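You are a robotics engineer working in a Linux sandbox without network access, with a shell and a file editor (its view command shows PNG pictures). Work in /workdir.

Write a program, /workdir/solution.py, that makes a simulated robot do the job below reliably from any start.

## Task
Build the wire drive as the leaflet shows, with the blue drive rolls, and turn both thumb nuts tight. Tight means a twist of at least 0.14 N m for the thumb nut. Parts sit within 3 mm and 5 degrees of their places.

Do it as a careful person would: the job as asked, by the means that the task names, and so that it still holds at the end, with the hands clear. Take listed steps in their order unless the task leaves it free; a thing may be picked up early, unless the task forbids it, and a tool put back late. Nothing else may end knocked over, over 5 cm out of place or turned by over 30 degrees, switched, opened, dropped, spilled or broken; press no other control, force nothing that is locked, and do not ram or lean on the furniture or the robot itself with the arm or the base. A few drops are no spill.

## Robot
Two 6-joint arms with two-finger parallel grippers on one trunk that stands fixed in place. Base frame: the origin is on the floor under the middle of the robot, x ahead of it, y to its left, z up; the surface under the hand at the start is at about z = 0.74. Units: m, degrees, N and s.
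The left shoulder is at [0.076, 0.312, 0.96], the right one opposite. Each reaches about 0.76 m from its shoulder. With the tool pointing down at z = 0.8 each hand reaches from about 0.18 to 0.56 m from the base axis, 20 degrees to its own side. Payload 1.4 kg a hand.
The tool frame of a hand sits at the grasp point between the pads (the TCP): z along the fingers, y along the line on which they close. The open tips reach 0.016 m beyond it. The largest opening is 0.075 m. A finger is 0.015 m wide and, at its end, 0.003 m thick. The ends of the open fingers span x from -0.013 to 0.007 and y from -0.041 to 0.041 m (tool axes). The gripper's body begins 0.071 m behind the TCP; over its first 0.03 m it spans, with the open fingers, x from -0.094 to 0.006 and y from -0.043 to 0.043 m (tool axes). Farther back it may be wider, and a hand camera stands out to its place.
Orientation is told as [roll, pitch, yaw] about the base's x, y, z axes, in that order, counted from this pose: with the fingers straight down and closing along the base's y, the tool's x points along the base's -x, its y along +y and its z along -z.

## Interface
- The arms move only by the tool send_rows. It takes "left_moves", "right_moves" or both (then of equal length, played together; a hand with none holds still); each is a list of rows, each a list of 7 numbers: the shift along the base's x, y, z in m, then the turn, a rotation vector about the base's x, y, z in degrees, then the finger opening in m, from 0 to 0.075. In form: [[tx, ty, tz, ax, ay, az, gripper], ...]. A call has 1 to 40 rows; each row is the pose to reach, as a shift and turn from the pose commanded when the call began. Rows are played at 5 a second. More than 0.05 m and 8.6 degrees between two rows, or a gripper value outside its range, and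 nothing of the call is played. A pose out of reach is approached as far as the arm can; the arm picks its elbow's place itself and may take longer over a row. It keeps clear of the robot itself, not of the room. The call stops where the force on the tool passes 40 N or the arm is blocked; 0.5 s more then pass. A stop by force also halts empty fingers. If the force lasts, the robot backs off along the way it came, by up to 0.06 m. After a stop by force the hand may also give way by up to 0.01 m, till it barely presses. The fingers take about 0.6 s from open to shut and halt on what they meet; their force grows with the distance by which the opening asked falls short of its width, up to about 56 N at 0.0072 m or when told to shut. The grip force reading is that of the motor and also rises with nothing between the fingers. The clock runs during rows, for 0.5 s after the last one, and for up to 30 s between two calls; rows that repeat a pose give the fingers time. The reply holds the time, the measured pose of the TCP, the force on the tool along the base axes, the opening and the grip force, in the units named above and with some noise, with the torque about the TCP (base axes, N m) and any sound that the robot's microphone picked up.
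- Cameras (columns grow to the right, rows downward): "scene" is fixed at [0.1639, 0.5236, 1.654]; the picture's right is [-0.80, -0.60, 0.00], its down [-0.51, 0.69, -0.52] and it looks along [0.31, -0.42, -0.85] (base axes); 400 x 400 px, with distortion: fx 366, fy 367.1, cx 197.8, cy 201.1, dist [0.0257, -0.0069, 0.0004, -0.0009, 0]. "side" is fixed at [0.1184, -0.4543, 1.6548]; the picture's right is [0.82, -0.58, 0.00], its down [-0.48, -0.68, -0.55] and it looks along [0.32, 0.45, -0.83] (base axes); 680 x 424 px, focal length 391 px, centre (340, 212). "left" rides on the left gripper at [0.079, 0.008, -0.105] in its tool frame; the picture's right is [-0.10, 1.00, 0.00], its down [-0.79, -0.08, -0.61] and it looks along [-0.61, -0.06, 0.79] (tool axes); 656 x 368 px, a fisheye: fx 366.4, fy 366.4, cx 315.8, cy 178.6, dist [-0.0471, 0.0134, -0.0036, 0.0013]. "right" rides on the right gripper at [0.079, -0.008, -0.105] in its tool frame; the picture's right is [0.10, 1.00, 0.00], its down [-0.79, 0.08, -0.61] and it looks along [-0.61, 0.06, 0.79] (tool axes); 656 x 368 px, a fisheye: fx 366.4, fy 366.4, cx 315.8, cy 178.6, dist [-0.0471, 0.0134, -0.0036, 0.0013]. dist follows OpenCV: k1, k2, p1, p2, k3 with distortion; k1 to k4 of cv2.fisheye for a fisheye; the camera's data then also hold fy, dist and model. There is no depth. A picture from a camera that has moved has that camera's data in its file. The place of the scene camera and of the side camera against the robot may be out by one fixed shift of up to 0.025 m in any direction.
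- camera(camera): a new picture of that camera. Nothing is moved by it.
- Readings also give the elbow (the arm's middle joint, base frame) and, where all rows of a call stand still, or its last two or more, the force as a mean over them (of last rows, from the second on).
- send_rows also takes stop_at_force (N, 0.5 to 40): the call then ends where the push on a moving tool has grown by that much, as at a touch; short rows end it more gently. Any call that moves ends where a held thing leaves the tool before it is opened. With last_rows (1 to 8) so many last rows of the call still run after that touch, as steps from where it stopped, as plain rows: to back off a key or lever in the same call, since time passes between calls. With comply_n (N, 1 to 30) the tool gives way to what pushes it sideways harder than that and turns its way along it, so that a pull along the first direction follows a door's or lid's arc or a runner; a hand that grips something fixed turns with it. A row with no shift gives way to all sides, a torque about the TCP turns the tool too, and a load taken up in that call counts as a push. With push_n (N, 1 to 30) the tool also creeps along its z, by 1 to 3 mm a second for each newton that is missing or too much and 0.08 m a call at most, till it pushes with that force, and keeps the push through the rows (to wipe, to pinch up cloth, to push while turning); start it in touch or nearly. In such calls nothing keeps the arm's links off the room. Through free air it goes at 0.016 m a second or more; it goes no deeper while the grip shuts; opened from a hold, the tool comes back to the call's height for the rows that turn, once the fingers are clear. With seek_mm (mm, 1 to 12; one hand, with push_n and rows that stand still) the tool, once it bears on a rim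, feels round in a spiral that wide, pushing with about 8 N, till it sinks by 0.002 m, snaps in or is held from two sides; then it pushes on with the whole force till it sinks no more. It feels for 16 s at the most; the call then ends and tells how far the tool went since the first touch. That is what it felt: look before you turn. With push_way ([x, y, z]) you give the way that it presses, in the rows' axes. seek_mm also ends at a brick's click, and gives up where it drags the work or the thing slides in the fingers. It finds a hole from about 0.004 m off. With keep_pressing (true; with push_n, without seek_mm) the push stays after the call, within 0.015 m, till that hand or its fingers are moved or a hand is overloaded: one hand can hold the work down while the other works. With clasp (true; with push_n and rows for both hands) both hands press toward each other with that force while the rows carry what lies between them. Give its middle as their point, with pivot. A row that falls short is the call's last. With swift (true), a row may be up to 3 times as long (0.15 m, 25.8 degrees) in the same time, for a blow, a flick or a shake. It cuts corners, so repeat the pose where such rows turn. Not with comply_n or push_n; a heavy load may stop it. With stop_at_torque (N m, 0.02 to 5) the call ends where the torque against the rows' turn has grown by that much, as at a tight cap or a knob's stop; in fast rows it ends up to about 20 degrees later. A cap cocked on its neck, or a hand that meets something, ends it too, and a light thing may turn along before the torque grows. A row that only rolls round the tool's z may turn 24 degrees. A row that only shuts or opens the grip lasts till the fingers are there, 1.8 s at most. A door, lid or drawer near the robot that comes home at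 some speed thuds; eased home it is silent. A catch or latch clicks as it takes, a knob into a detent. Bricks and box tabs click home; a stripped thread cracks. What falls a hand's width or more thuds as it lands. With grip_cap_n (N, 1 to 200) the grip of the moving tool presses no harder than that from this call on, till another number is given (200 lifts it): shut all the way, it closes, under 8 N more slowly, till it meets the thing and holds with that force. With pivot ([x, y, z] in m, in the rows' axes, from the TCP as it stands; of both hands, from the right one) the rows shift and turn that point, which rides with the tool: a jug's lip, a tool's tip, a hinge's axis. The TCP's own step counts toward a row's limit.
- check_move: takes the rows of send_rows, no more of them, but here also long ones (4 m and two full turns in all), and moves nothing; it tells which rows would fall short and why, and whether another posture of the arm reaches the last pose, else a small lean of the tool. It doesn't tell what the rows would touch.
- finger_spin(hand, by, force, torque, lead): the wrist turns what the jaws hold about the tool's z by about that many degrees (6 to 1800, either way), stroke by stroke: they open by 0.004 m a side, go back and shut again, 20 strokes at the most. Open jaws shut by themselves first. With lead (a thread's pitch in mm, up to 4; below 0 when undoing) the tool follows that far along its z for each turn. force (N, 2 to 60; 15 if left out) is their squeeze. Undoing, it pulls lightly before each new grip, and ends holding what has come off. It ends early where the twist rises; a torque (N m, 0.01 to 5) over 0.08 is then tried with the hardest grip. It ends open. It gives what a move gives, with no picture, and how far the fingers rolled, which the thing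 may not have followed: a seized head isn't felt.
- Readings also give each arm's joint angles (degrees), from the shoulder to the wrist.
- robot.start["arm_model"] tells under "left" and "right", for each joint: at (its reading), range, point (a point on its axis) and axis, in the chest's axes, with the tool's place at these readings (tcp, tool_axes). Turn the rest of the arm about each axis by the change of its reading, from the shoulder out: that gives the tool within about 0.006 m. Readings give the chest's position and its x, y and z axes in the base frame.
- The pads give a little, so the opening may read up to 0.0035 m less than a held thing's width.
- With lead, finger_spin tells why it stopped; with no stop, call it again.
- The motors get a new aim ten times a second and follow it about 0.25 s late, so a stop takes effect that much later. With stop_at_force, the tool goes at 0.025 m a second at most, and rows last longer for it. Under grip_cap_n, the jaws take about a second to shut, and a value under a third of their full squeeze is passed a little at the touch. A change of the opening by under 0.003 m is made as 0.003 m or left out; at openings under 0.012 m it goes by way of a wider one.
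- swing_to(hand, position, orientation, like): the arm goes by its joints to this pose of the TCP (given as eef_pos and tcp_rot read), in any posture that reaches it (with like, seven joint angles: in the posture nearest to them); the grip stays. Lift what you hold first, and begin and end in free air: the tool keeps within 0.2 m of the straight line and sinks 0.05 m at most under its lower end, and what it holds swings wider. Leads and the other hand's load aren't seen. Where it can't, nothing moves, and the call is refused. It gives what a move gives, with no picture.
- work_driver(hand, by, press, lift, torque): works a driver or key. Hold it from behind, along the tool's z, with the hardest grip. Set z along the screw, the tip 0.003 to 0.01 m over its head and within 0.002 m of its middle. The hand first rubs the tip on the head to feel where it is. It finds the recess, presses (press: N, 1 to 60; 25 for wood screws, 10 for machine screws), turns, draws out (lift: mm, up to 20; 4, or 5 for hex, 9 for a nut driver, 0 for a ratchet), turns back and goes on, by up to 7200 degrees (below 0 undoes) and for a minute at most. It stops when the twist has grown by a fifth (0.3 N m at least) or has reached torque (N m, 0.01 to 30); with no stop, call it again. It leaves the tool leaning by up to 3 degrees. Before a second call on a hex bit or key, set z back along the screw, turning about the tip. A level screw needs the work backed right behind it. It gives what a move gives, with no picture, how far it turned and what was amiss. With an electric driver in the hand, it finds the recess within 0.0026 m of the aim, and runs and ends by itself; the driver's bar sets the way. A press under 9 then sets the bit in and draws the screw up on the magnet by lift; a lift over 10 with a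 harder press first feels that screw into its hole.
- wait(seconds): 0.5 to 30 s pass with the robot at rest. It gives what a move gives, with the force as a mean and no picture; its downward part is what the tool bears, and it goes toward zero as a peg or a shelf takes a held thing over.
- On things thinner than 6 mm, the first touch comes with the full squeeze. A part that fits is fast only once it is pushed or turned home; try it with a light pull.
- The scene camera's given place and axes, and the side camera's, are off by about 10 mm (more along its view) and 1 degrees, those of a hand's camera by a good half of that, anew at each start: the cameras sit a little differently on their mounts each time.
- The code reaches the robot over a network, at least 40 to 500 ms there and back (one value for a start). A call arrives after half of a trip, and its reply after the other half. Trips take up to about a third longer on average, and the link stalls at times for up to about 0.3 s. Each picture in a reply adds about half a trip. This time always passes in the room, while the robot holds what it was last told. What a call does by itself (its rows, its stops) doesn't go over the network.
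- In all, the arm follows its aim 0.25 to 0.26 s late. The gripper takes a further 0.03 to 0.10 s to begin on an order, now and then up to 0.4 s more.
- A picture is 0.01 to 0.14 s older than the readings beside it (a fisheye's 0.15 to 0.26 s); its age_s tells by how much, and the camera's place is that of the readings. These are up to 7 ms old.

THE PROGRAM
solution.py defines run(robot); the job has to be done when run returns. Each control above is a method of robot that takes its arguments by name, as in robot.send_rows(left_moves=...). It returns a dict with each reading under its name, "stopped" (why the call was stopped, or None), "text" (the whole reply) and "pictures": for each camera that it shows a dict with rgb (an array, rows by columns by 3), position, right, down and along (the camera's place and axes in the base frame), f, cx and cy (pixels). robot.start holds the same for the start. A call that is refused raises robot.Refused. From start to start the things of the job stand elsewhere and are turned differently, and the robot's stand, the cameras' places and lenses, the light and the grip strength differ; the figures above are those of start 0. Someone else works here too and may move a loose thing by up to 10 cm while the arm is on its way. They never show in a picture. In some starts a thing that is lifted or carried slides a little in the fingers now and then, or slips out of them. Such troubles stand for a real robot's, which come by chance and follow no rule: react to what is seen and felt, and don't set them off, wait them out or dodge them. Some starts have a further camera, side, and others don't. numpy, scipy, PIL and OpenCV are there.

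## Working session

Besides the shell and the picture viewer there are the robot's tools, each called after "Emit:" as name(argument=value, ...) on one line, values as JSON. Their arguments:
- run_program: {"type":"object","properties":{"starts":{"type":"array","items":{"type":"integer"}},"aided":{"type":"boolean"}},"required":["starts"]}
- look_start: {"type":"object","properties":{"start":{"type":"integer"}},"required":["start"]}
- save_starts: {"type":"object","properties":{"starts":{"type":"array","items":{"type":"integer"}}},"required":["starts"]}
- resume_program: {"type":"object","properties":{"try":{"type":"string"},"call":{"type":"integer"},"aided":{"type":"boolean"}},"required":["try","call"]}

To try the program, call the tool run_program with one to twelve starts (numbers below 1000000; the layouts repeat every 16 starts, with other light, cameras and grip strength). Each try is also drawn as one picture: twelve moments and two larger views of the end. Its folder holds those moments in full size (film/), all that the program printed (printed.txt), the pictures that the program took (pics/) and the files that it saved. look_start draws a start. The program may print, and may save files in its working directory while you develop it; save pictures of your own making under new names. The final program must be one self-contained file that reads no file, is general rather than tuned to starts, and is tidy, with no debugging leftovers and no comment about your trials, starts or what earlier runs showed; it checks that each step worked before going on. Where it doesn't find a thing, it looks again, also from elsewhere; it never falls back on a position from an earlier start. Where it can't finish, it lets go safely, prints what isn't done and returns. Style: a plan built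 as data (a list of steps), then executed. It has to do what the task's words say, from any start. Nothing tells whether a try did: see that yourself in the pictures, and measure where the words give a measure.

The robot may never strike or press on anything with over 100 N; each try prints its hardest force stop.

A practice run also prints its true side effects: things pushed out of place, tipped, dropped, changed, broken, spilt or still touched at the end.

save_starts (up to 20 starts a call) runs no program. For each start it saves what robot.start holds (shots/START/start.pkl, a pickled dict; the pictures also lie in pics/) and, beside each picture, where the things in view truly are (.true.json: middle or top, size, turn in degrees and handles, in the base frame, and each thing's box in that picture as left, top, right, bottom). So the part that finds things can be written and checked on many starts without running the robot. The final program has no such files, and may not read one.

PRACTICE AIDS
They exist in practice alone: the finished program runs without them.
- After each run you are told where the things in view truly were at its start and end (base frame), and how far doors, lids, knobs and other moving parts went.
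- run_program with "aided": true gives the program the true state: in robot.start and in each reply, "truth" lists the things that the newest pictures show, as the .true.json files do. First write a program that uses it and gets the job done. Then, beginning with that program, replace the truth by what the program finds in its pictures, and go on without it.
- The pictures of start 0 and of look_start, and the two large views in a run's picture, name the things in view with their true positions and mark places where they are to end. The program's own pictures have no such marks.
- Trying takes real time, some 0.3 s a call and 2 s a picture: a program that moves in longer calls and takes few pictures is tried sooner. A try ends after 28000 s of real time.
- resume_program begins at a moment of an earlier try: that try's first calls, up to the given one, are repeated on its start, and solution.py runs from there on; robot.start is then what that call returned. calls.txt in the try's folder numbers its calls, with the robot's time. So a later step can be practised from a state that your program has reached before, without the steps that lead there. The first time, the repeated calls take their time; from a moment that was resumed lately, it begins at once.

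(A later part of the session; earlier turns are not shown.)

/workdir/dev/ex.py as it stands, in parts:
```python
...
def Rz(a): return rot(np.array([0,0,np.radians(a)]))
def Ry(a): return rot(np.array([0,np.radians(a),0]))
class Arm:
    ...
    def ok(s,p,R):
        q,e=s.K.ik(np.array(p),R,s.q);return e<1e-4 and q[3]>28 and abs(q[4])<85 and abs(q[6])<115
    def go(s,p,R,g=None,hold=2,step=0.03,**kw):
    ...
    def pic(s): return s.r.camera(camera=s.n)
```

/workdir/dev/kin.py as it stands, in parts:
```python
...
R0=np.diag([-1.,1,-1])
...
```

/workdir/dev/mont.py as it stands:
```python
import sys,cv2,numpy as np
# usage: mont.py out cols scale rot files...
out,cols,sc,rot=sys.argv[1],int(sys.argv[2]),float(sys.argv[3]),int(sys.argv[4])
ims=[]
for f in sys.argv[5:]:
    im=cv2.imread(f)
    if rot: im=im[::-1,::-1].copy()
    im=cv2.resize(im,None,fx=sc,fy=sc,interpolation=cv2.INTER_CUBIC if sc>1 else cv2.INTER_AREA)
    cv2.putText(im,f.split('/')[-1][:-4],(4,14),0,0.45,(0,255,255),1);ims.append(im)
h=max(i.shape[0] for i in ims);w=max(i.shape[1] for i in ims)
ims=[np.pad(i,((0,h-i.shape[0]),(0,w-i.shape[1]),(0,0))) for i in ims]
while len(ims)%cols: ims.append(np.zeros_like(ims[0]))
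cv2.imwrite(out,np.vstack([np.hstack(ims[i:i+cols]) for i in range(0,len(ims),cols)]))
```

Emit:
run_program(starts=[1])

```text
start 1: the program ran to its end; ended at 69 s after 46 calls; force stops 0; side effects: none; picture: runs/004_start1/film.png
truly, at the start (base frame, m): small gear middle [0.353, 0.11, 0.749], turned -75.0 degrees; large gear middle [0.493, 0.162, 0.75], turned -62.0 degrees; drive roll middle [0.557, -0.055, 0.746], turned -105.0 degrees; left-hand pressure arm middle [0.543, 0.388, 0.761], turned -70.0 degrees; tensioner middle [0.622, -0.127, 0.752], turned -85.0 degrees; large gear middle [0.333, 0.271, 0.75], turned -79.0 degrees; drive roll middle [0.531, -0.315, 0.746], turned -105.0 degrees; right-hand pressure arm middle [0.599, 0.252, 0.761], turned -116.0 degrees; tensioner middle [0.644, -0.227, 0.752], turned -98.0 degrees; middle wire guide middle [0.529, 0.22, 0.757], turned -75.0 degrees; inlet guide middle [0.49, 0.236, 0.757], turned -96.0 degrees; thumb nut middle [0.465, -0.158, 0.747], turned -84.0 degrees; thumb nut middle [0.458, -0.293, 0.747], turned -90.0 degrees; drive roll middle [0.463, -0.215, 0.746], turned -90.0 degrees
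truly, at the end (base frame, m): small gear middle [0.353, 0.11, 0.749], turned -75.0 degrees; large gear middle [0.493, 0.162, 0.75], turned -62.0 degrees; drive roll middle [0.557, -0.055, 0.746], turned -105.0 degrees; left-hand pressure arm middle [0.543, 0.388, 0.761], turned -70.0 degrees; tensioner middle [0.622, -0.127, 0.752], turned -85.0 degrees; large gear middle [0.333, 0.271, 0.75], turned -79.0 degrees; drive roll middle [0.531, -0.315, 0.746], turned -105.0 degrees; right-hand pressure arm middle [0.599, 0.252, 0.761], turned -116.0 degrees; tensioner middle [0.644, -0.227, 0.752], turned -98.0 degrees; middle wire guide middle [0.529, 0.22, 0.757], turned -75.0 degrees; inlet guide middle [0.49, 0.236, 0.757], turned -96.0 degrees; thumb nut middle [0.465, -0.158, 0.747], turned -84.0 degrees; thumb nut middle [0.458, -0.293, 0.747], turned -90.0 degrees; leaflet middle [0.784, 0.14, 0.873], turned -98.0 degrees; drive roll middle [0.463, -0.215, 0.746], turned -90.0 degrees
 -0.4, -0.6] 11.5
left cmd [0.7159 0.1496 0.9469] [  0. -55. -15.] err [ -3.3  -0.2 -14.8] [0.2, -53.3, -15.7] None [-0.2, 0.7, 0.0] 13.9
left cmd [0.7001 0.1013 0.9514] [  0. -55. -15.] err [ -0.6  -0.  -17.4] [0.5, -53.4, -15.9] None [-0.9, -0.5, 0.0] 16.4
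left cmd [0.6843 0.053  0.9559] [  0. -55. -15.] err [ 2.3 -0.8 13.8] [0.0, -56.7, -15.5] None [-2.6, 1.2, 0.2] 19.1
left cmd [0.6597 0.006  0.9649] [  0. -55. -15.] err [ 0.7 -0.7  7.4] [0.0, -55.8, -15.6] None [0.3, -0.3, -0.1] 21.6
left cmd [0.7161 0.3111 0.9582] [  0. -55. -15.] err [ 0.6 -0.3  3.2] [0.2, -55.4, -14.7] None [-2.9, 0.2, -1.0] 25.9
left cmd [0.7268 0.3096 0.8912] [ -0. -50. -15.] err [1.6 2.  6.7] [-0.2, -50.8, -14.4] None [-3.7, 0.2, -0.4] 27.9
left cmd [0.7273 0.2489 0.8867] [ -0. -50. -15.] err [-2.5  1.1 -8.3] [0.0, -49.0, -15.3] None [1.7, -1.1, 0.3] 30.6
left cmd [0.7204 0.1994 0.8867] [ -0. -50. -15.] err [ -3.4   0.2 -16.3] [-0.1, -48.2, -15.4] None [3.5, -0.2, -0.2] 33.0
left cmd [0.7134 0.1499 0.8867] [ -0. -50. -15.] err [ 0.9 -1.   3.1] [0.3, -50.5, -15.7] None [-2.1, 0.4, 0.4] 35.5
left cmd [0.6976 0.1016 0.8912] [ -0. -50. -15.] err [ -1.6  -0.1 -13.4] [0.3, -48.8, -15.8] None [2.8, -0.3, -0.2] 38.0
left cmd [0.6818 0.0534 0.8957] [ -0. -50. -15.] err [ 1.5 -1.   8. ] [0.1, -51.0, -15.5] None [-1.7, 1.1, 0.0] 40.5
left cmd [0.6573 0.0063 0.9047] [ -0. -50. -15.] err [ 0.9 -0.9  4.7] [0.0, -50.5, -15.5] None [-0.9, -0.4, 0.9] 43.1
left cmd [0.6916 0.3146 0.9092] [ -0. -50. -15.] err [ 1.  -0.3  9.3] [0.8, -51.1, -15.1] None [-2.9, 0.1, -0.2] 47.2
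left cmd [0.7067 0.3124 0.84  ] [  0. -42. -15.] err [1.8 1.6 6. ] [-0.1, -42.8, -14.4] None [-3.2, -0.5, -0.4] 49.3
left cmd [0.7072 0.2518 0.8355] [  0. -42. -15.] err [-2.5  1.5 -1.3] [0.1, -41.4, -15.4] None [-1.9, -0.2, 0.2] 52.0
left cmd [0.7003 0.2023 0.8355] [  0. -42. -15.] err [ -4.7   0.5 -14. ] [-0.1, -40.4, -15.4] None [3.0, 0.2, 0.4] 54.5
left cmd [0.6933 0.1527 0.8355] [  0. -42. -15.] err [ 3.5 -1.3 10.3] [0.3, -43.3, -15.7] None [-2.1, 0.2, 0.0] 57.0
left cmd [0.6775 0.1045 0.84  ] [  0. -42. -15.] err [-0.4 -0.3 -7.2] [0.2, -41.4, -15.6] None [2.3, -0.5, 0.1] 59.5
left cmd [0.6617 0.0562 0.8445] [  0. -42. -15.] err [ 2.3 -1.4  7.8] [0.0, -42.9, -15.5] None [-1.6, 1.1, 0.6] 62.1
left cmd [0.6372 0.0092 0.8535] [  0. -42. -15.] err [ 1.5 -1.2  4.7] [-0.1, -42.5, -15.5] None [-1.0, 1.1, 0.0] 64.9
left cmd [0.6671 0.318  0.8603] [  0. -42. -15.] err [ 0.9 -0.3  5.1] [0.6, -42.6, -14.9] None [-2.6, 0.8, -0.2] 69.0
```

```bash
cd /workdir; ls runs/004_start1/pics/*left.png | tr '\n' ' '; python3 dev/mont.py v/a.png 3 0.8 1 $(ls runs/004_start1/pics/*left.png | tail -n +2)
```

```text
runs/004_start1/pics/000_left.png runs/004_start1/pics/004_left.png runs/004_start1/pics/006_left.png runs/004_start1/pics/009_left.png runs/004_start1/pics/011_left.png runs/004_start1/pics/013_left.png runs/004_start1/pics/016_left.png runs/004_start1/pics/018_left.png runs/004_start1/pics/023_left.png runs/004_start1/pics/025_left.png runs/004_start1/pics/028_left.png runs/004_start1/pics/030_left.png runs/004_start1/pics/032_left.png runs/004_start1/pics/035_left.png runs/004_start1/pics/037_left.png runs/004_start1/pics/042_left.png runs/004_start1/pics/044_left.png runs/004_start1/pics/047_left.png runs/004_start1/pics/049_left.png runs/004_start1/pics/051_left.png runs/004_start1/pics/054_left.png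 runs/004_start1/pics/056_left.png 
```

View /workdir/v/a.png

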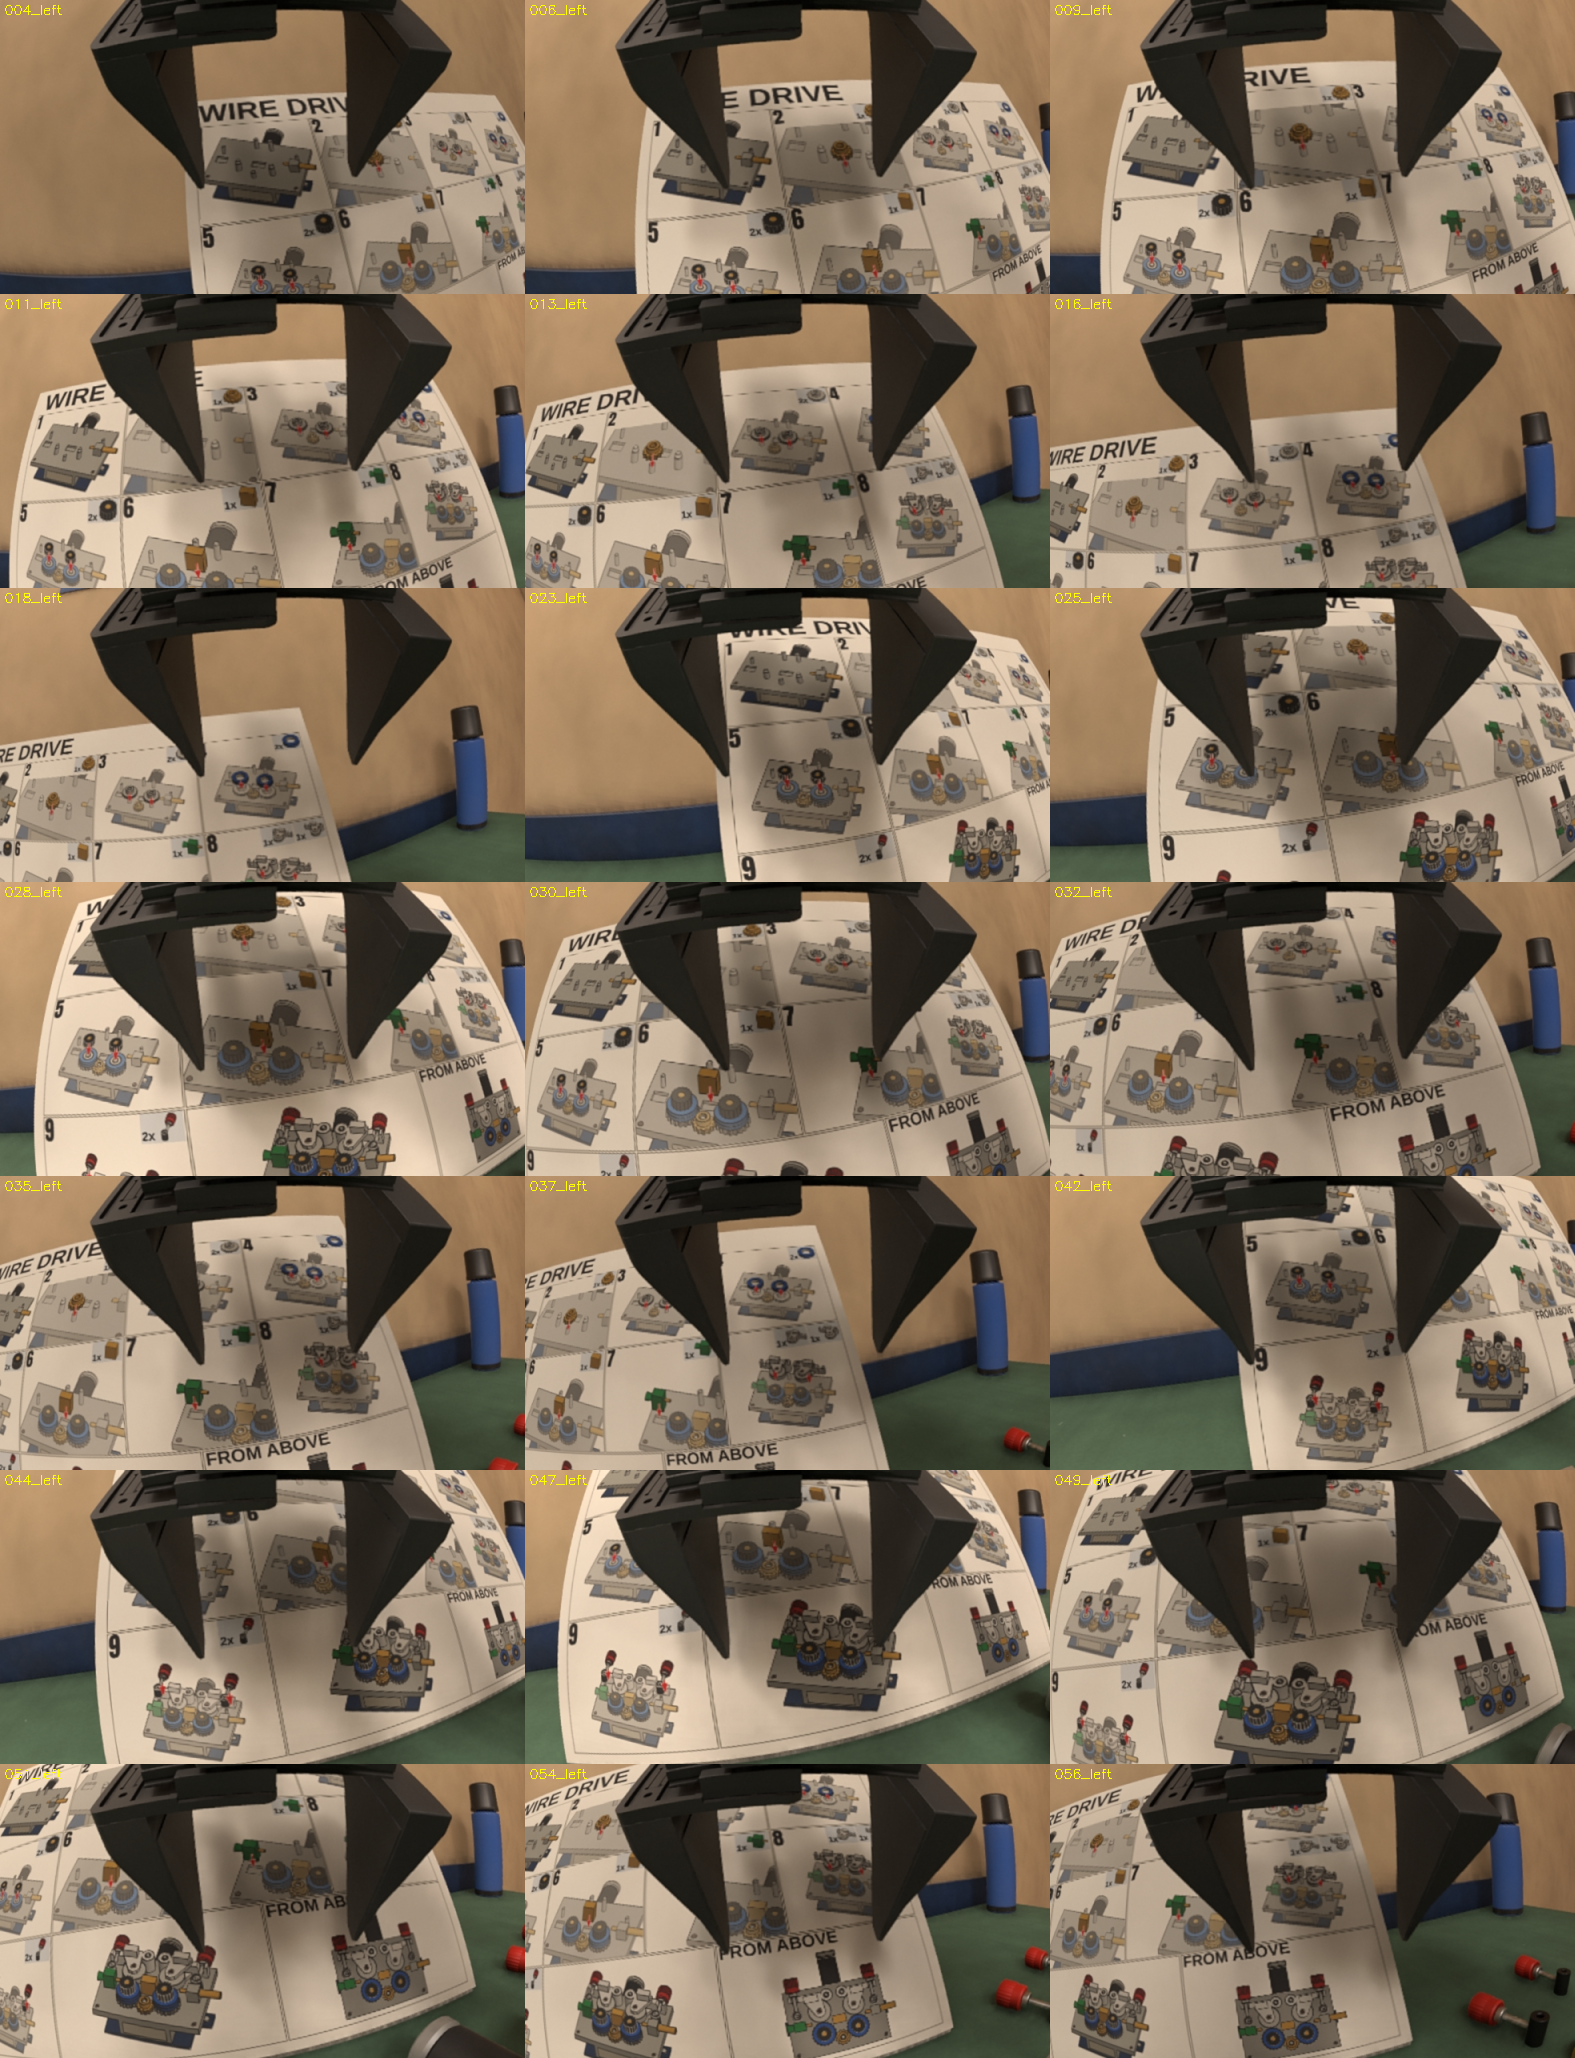

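```bash
cd /workdir; python3 -c "
import cv2,numpy as np
def c(n,x,y,w=200,h=150):
    im=cv2.imread(f'runs/004_start1/pics/{n:03d}_left.png')[::-1,::-1]
    x=int(x/0.8);y=int(y/0.8);y=min(y,368-h//2)
    im=im[y-h//2:y+h//2,x-w//2:x+w//2].astype(float);im=np.clip(im/np.percentile(im,99)*255,0,255).astype('uint8')
    return cv2.resize(im,None,fx=4,fy=4,interpolation=cv2.INTER_LANCZOS4)
ims=[c(51,160,225),c(54,310,240),c(44,195,238),c(56,285,130),c(32,300,180),c(4,258,165)]
cv2.imwrite('v/a.png',np.vstack([np.hstack(ims[i:i+2]) for i in (0,2,4)]))
"
```

```text
(no output)
```

View /workdir/v/a.png

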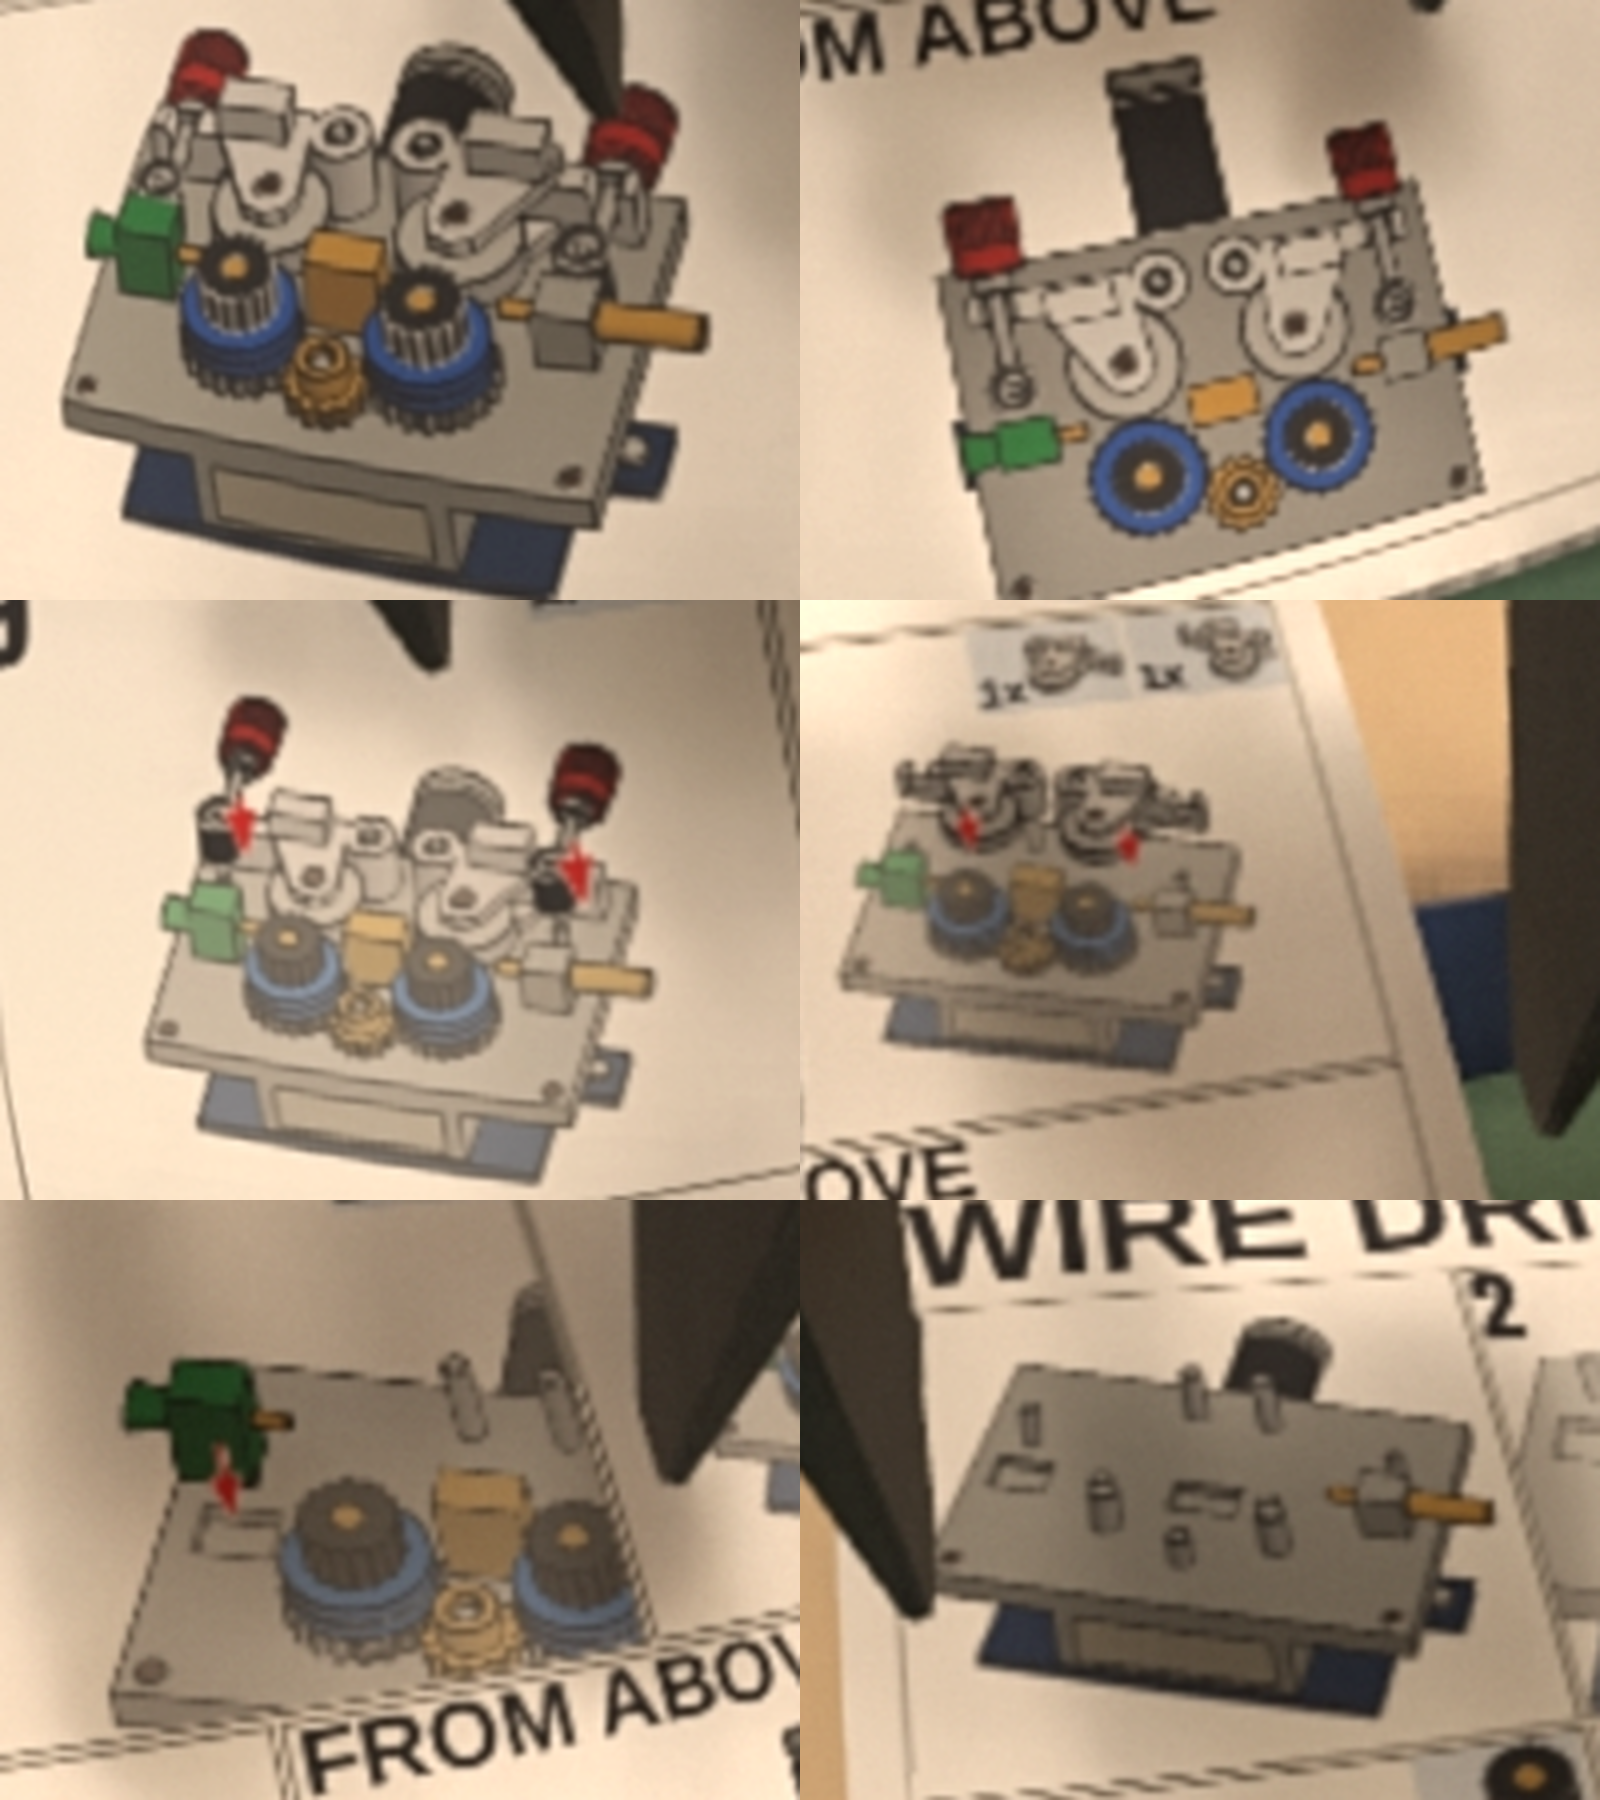

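```bash
cd /workdir; cat > solution.py <<'E'
import sys; sys.path.insert(0,'/workdir/dev')
from ex import *
def view(A,P,az,yaw,pit,clear,back=0.02):
    # tool leans by pit toward azimuth az, rolled by yaw about its own z
    R=Rz(az)@Ry(-pit)@Rz(yaw)@R0
    cam=np.array([0.079,0,-0.105]);d=np.array([back,0,0])-cam;d=R@d/np.linalg.norm(d)
    P=np.array(P)
    for dist in np.arange(0.1,0.4,0.005):
        p=P-d*dist-R@cam
        if p[2]>clear+abs((R@[0,0.04,0])[2]) and A.ok(p,R):
            A.go(p,R);A.pic();return True
    print('no view',P,az,yaw,pit)
def run(robot):
    L=Arm(robot,'left');Rr=Arm(robot,'right')
    L.go([0.42,0.3,0.92],[0,-15,-8])
    c=[0.535,0.04,0.79]
    for yaw,pit in ((0,-5),(0,10),(0,25),(0,40),(-40,25),(-70,25),(-100,25),(-70,10),(-40,10),(30,10),(30,25),(60,25),(90,25),(110,20),(80,10),(45,0)):
        view(L,c,-30,yaw,pit,0.85)
    for P,az in (([0.51,0.225,0.757],-10),([0.599,0.252,0.76],-5),([0.543,0.388,0.76],10),([0.333,0.271,0.75],0),([0.353,0.11,0.75],-30)):
        L.go([0.42,0.25,0.9],[0,-15,-8])
        for yaw,pit in ((0,-15),(0,10),(0,40),(-80,15),(80,15)):
            view(L,P,az,yaw,pit,0.81 if P[0]>0.4 else 0.79)
    L.go([0.3,0.4,0.95],[0,0,0])
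    Rr.go([0.42,-0.3,0.92],[0,-15,8])
    for yaw,pit in ((0,0),(0,20),(0,40),(-50,25),(50,25),(90,25)):
        view(Rr,c,35,yaw,pit,0.85)
    for P,az in (([0.644,-0.227,0.752],5),([0.531,-0.315,0.746],0),([0.458,-0.293,0.747],0)):
        Rr.go([0.42,-0.3,0.88],[0,-15,8])
        for yaw,pit in ((0,-15),(0,10),(0,40),(-80,25),(80,25)):
            view(Rr,P,az,yaw,pit,0.79)
E
```

```text
(no output)
```

Emit:
run_program(starts=[1])

```text
start 1: the program ran to its end; ended at 254 s after 119 calls; force stops 0; side effects: none; picture: runs/005_start1/film.png
truly, at the start (base frame, m): small gear middle [0.353, 0.11, 0.749], turned -75.0 degrees; large gear middle [0.493, 0.162, 0.75], turned -62.0 degrees; drive roll middle [0.557, -0.055, 0.746], turned -105.0 degrees; left-hand pressure arm middle [0.543, 0.388, 0.761], turned -70.0 degrees; tensioner middle [0.622, -0.127, 0.752], turned -85.0 degrees; large gear middle [0.333, 0.271, 0.75], turned -79.0 degrees; drive roll middle [0.531, -0.315, 0.746], turned -105.0 degrees; right-hand pressure arm middle [0.599, 0.252, 0.761], turned -116.0 degrees; tensioner middle [0.644, -0.227, 0.752], turned -98.0 degrees; middle wire guide middle [0.529, 0.22, 0.757], turned -75.0 degrees; inlet guide middle [0.49, 0.236, 0.757], turned -96.0 degrees; thumb nut middle [0.465, -0.158, 0.747], turned -84.0 degrees; thumb nut middle [0.458, -0.293, 0.747], turned -90.0 degrees; drive roll middle [0.463, -0.215, 0.746], turned -90.0 degrees
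truly, at the end (base frame, m): small gear middle [0.353, 0.11, 0.749], turned -75.0 degrees; large gear middle [0.493, 0.162, 0.75], turned -62.0 degrees; drive roll middle [0.557, -0.055, 0.746], turned -105.0 degrees; left-hand pressure arm middle [0.543, 0.388, 0.761], turned -70.0 degrees; tensioner middle [0.622, -0.127, 0.752], turned -85.0 degrees; large gear middle [0.333, 0.271, 0.75], turned -79.0 degrees; drive roll middle [0.531, -0.315, 0.746], turned -105.0 degrees; right-hand pressure arm middle [0.638, 0.315, 0.761], turned -118.0 degrees; tensioner middle [0.644, -0.227, 0.752], turned -98.0 degrees; middle wire guide middle [0.529, 0.22, 0.757], turned -75.0 degrees; inlet guide middle [0.49, 0.236, 0.757], turned -96.0 degrees; thumb nut middle [0.465, -0.158, 0.747], turned -84.0 degrees; thumb nut middle [0.458, -0.293, 0.747], turned -90.0 degrees; drive roll middle [0.463, -0.215, 0.746], turned -90.0 degrees; drive roll middle [0.538, -0.14, 0.746], turned -90.0 degrees
cmd [ 0.4444 -0.0234  0.8503] [ -0. -40.  35.] err [ 2.2  0.  -4.7] [0.4, -39.6, 34.5] None [1.0, 1.4, 0.1] 172.9
right cmd [0.4748 0.0271 0.8641] [ 19.7 -15.8 -17.7] err [-0.6  0.7  4.2] [19.8, -16.6, -17.4] None [-2.0, -0.2, 0.0] 176.6
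right cmd [ 0.5023 -0.0121  0.8641] [-19.7 -15.8  87.7] err [-0.6 -1.8 -7.9] [-18.4, -15.3, 86.8] None [1.4, 1.3, 0.3] 181.6
right cmd [ 0.5215 -0.0046  0.8687] [-25.   0. 125.] err [-1.5 -2.3 -8.2] [-24.0, -0.2, 124.7] None [1.6, 0.6, 0.1] 184.8
right cmd [ 0.42 -0.3   0.88] [  0. -15.   8.] err [ 2.3 -0.3 -3. ] [-0.4, -14.7, 8.6] None [1.4, 0.5, 0.2] 190.3
no view [ 0.644 -0.227  0.752] 5 0 -15
right cmd [ 0.5566 -0.2346  0.8866] [ -0. -10.   5.] err [-0.3 -2.1  5.9] [0.2, -10.5, 5.0] None [-3.4, -1.0, -0.7] 193.8
right cmd [ 0.5898 -0.2317  0.7912] [ -0. -40.   5.] err [-0.6 -0.9 -4.9] [0.6, -39.2, 4.6] None [2.1, -0.8, -0.5] 196.8
right cmd [ 0.6126 -0.2134  0.8097] [ 24.7  -4.2 -75.9] err [0.2 0.9 3.9] [25.1, -4.9, -75.6] None [-1.6, -0.3, 0.3] 201.3
right cmd [ 0.6155 -0.2458  0.8097] [-24.7  -4.2  85.9] err [-2.  -2.3 -9.4] [-23.6, -4.2, 85.5] None [2.5, 0.1, -0.4] 207.9
right cmd [ 0.42 -0.3   0.88] [  0. -15.   8.] err [ 4.1 -0.1 -2.3] [-0.4, -14.9, 8.5] None [2.0, 1.0, -0.1] 212.3
no view [ 0.531 -0.315  0.746] 0 0 -15
right cmd [ 0.5161 -0.315   0.7917] [  0. -10.   0.] err [0.6 2.8 4.6] [0.3, -10.7, 0.9] None [-1.2, -0.3, 0.2] 215.4
right cmd [ 0.4625 -0.315   0.7905] [  0. -40.   0.] err [-0.3  0.  -3.7] [-0.4, -39.2, 0.4] None [0.1, 1.2, -0.8] 218.4
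right cmd [ 0.4987 -0.2963  0.8075] [ 24.7  -4.2 -80.9] err [-1.1  0.7  3.1] [25.0, -4.9, -80.4] None [-1.0, 0.1, 0.4] 222.9
right cmd [ 0.4987 -0.3337  0.8075] [-24.7  -4.2  80.9] err [-2.  -1.1 -6.3] [-23.5, -4.5, 80.2] None [0.9, 0.1, -0.7] 229.6
right cmd [ 0.42 -0.3   0.88] [  0. -15.   8.] err [-1.6 -0.3 -6.1] [-0.3, -14.3, 8.5] None [0.8, -0.2, -0.2] 233.8
right cmd [ 0.4638 -0.293   0.7947] [ 0. 15.  0.] err [ 0.5 -1.2  2.9] [0.5, 14.6, 0.3] None [-2.7, -0.5, -0.8] 236.2
right cmd [ 0.4431 -0.293   0.7927] [  0. -10.   0.] err [-0.9 -1.1 -4.3] [0.4, -9.1, 0.1] None [1.9, 0.6, -0.3] 239.0
right cmd [ 0.3895 -0.293   0.7915] [  0. -40.   0.] err [ 0.3 -1.  -2.5] [0.2, -39.2, -0.1] None [1.6, 0.0, -0.1] 241.9
right cmd [ 0.4257 -0.2743  0.8085] [ 24.7  -4.2 -80.9] err [-1.4  0.1  0.9] [25.1, -4.9, -80.6] None [-1.6, -0.1, -0.2] 246.4
right cmd [ 0.4257 -0.3117  0.8085] [-24.7  -4.2  80.9] err [-1.3 -0.5 -3.3] [-23.8, -4.4, 80.3] None [-0.2, -0.1, -0.7] 253.1
```

```bash
cd /workdir; F=$(ls runs/005_start1/pics/*left.png runs/005_start1/pics/*right.png | grep -v 000_); echo $F | wc -w; python3 dev/mont.py v/a.png 3 1 1 $(echo $F | cut -d' ' -f1-15); python3 dev/mont.py v/b.png 3 1 1 $(echo $F | cut -d' ' -f16-36);  python3 dev/mont.py v/c.png 3 1 1 $(echo $F | cut -d' ' -f37-60)
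```

```text
54
```

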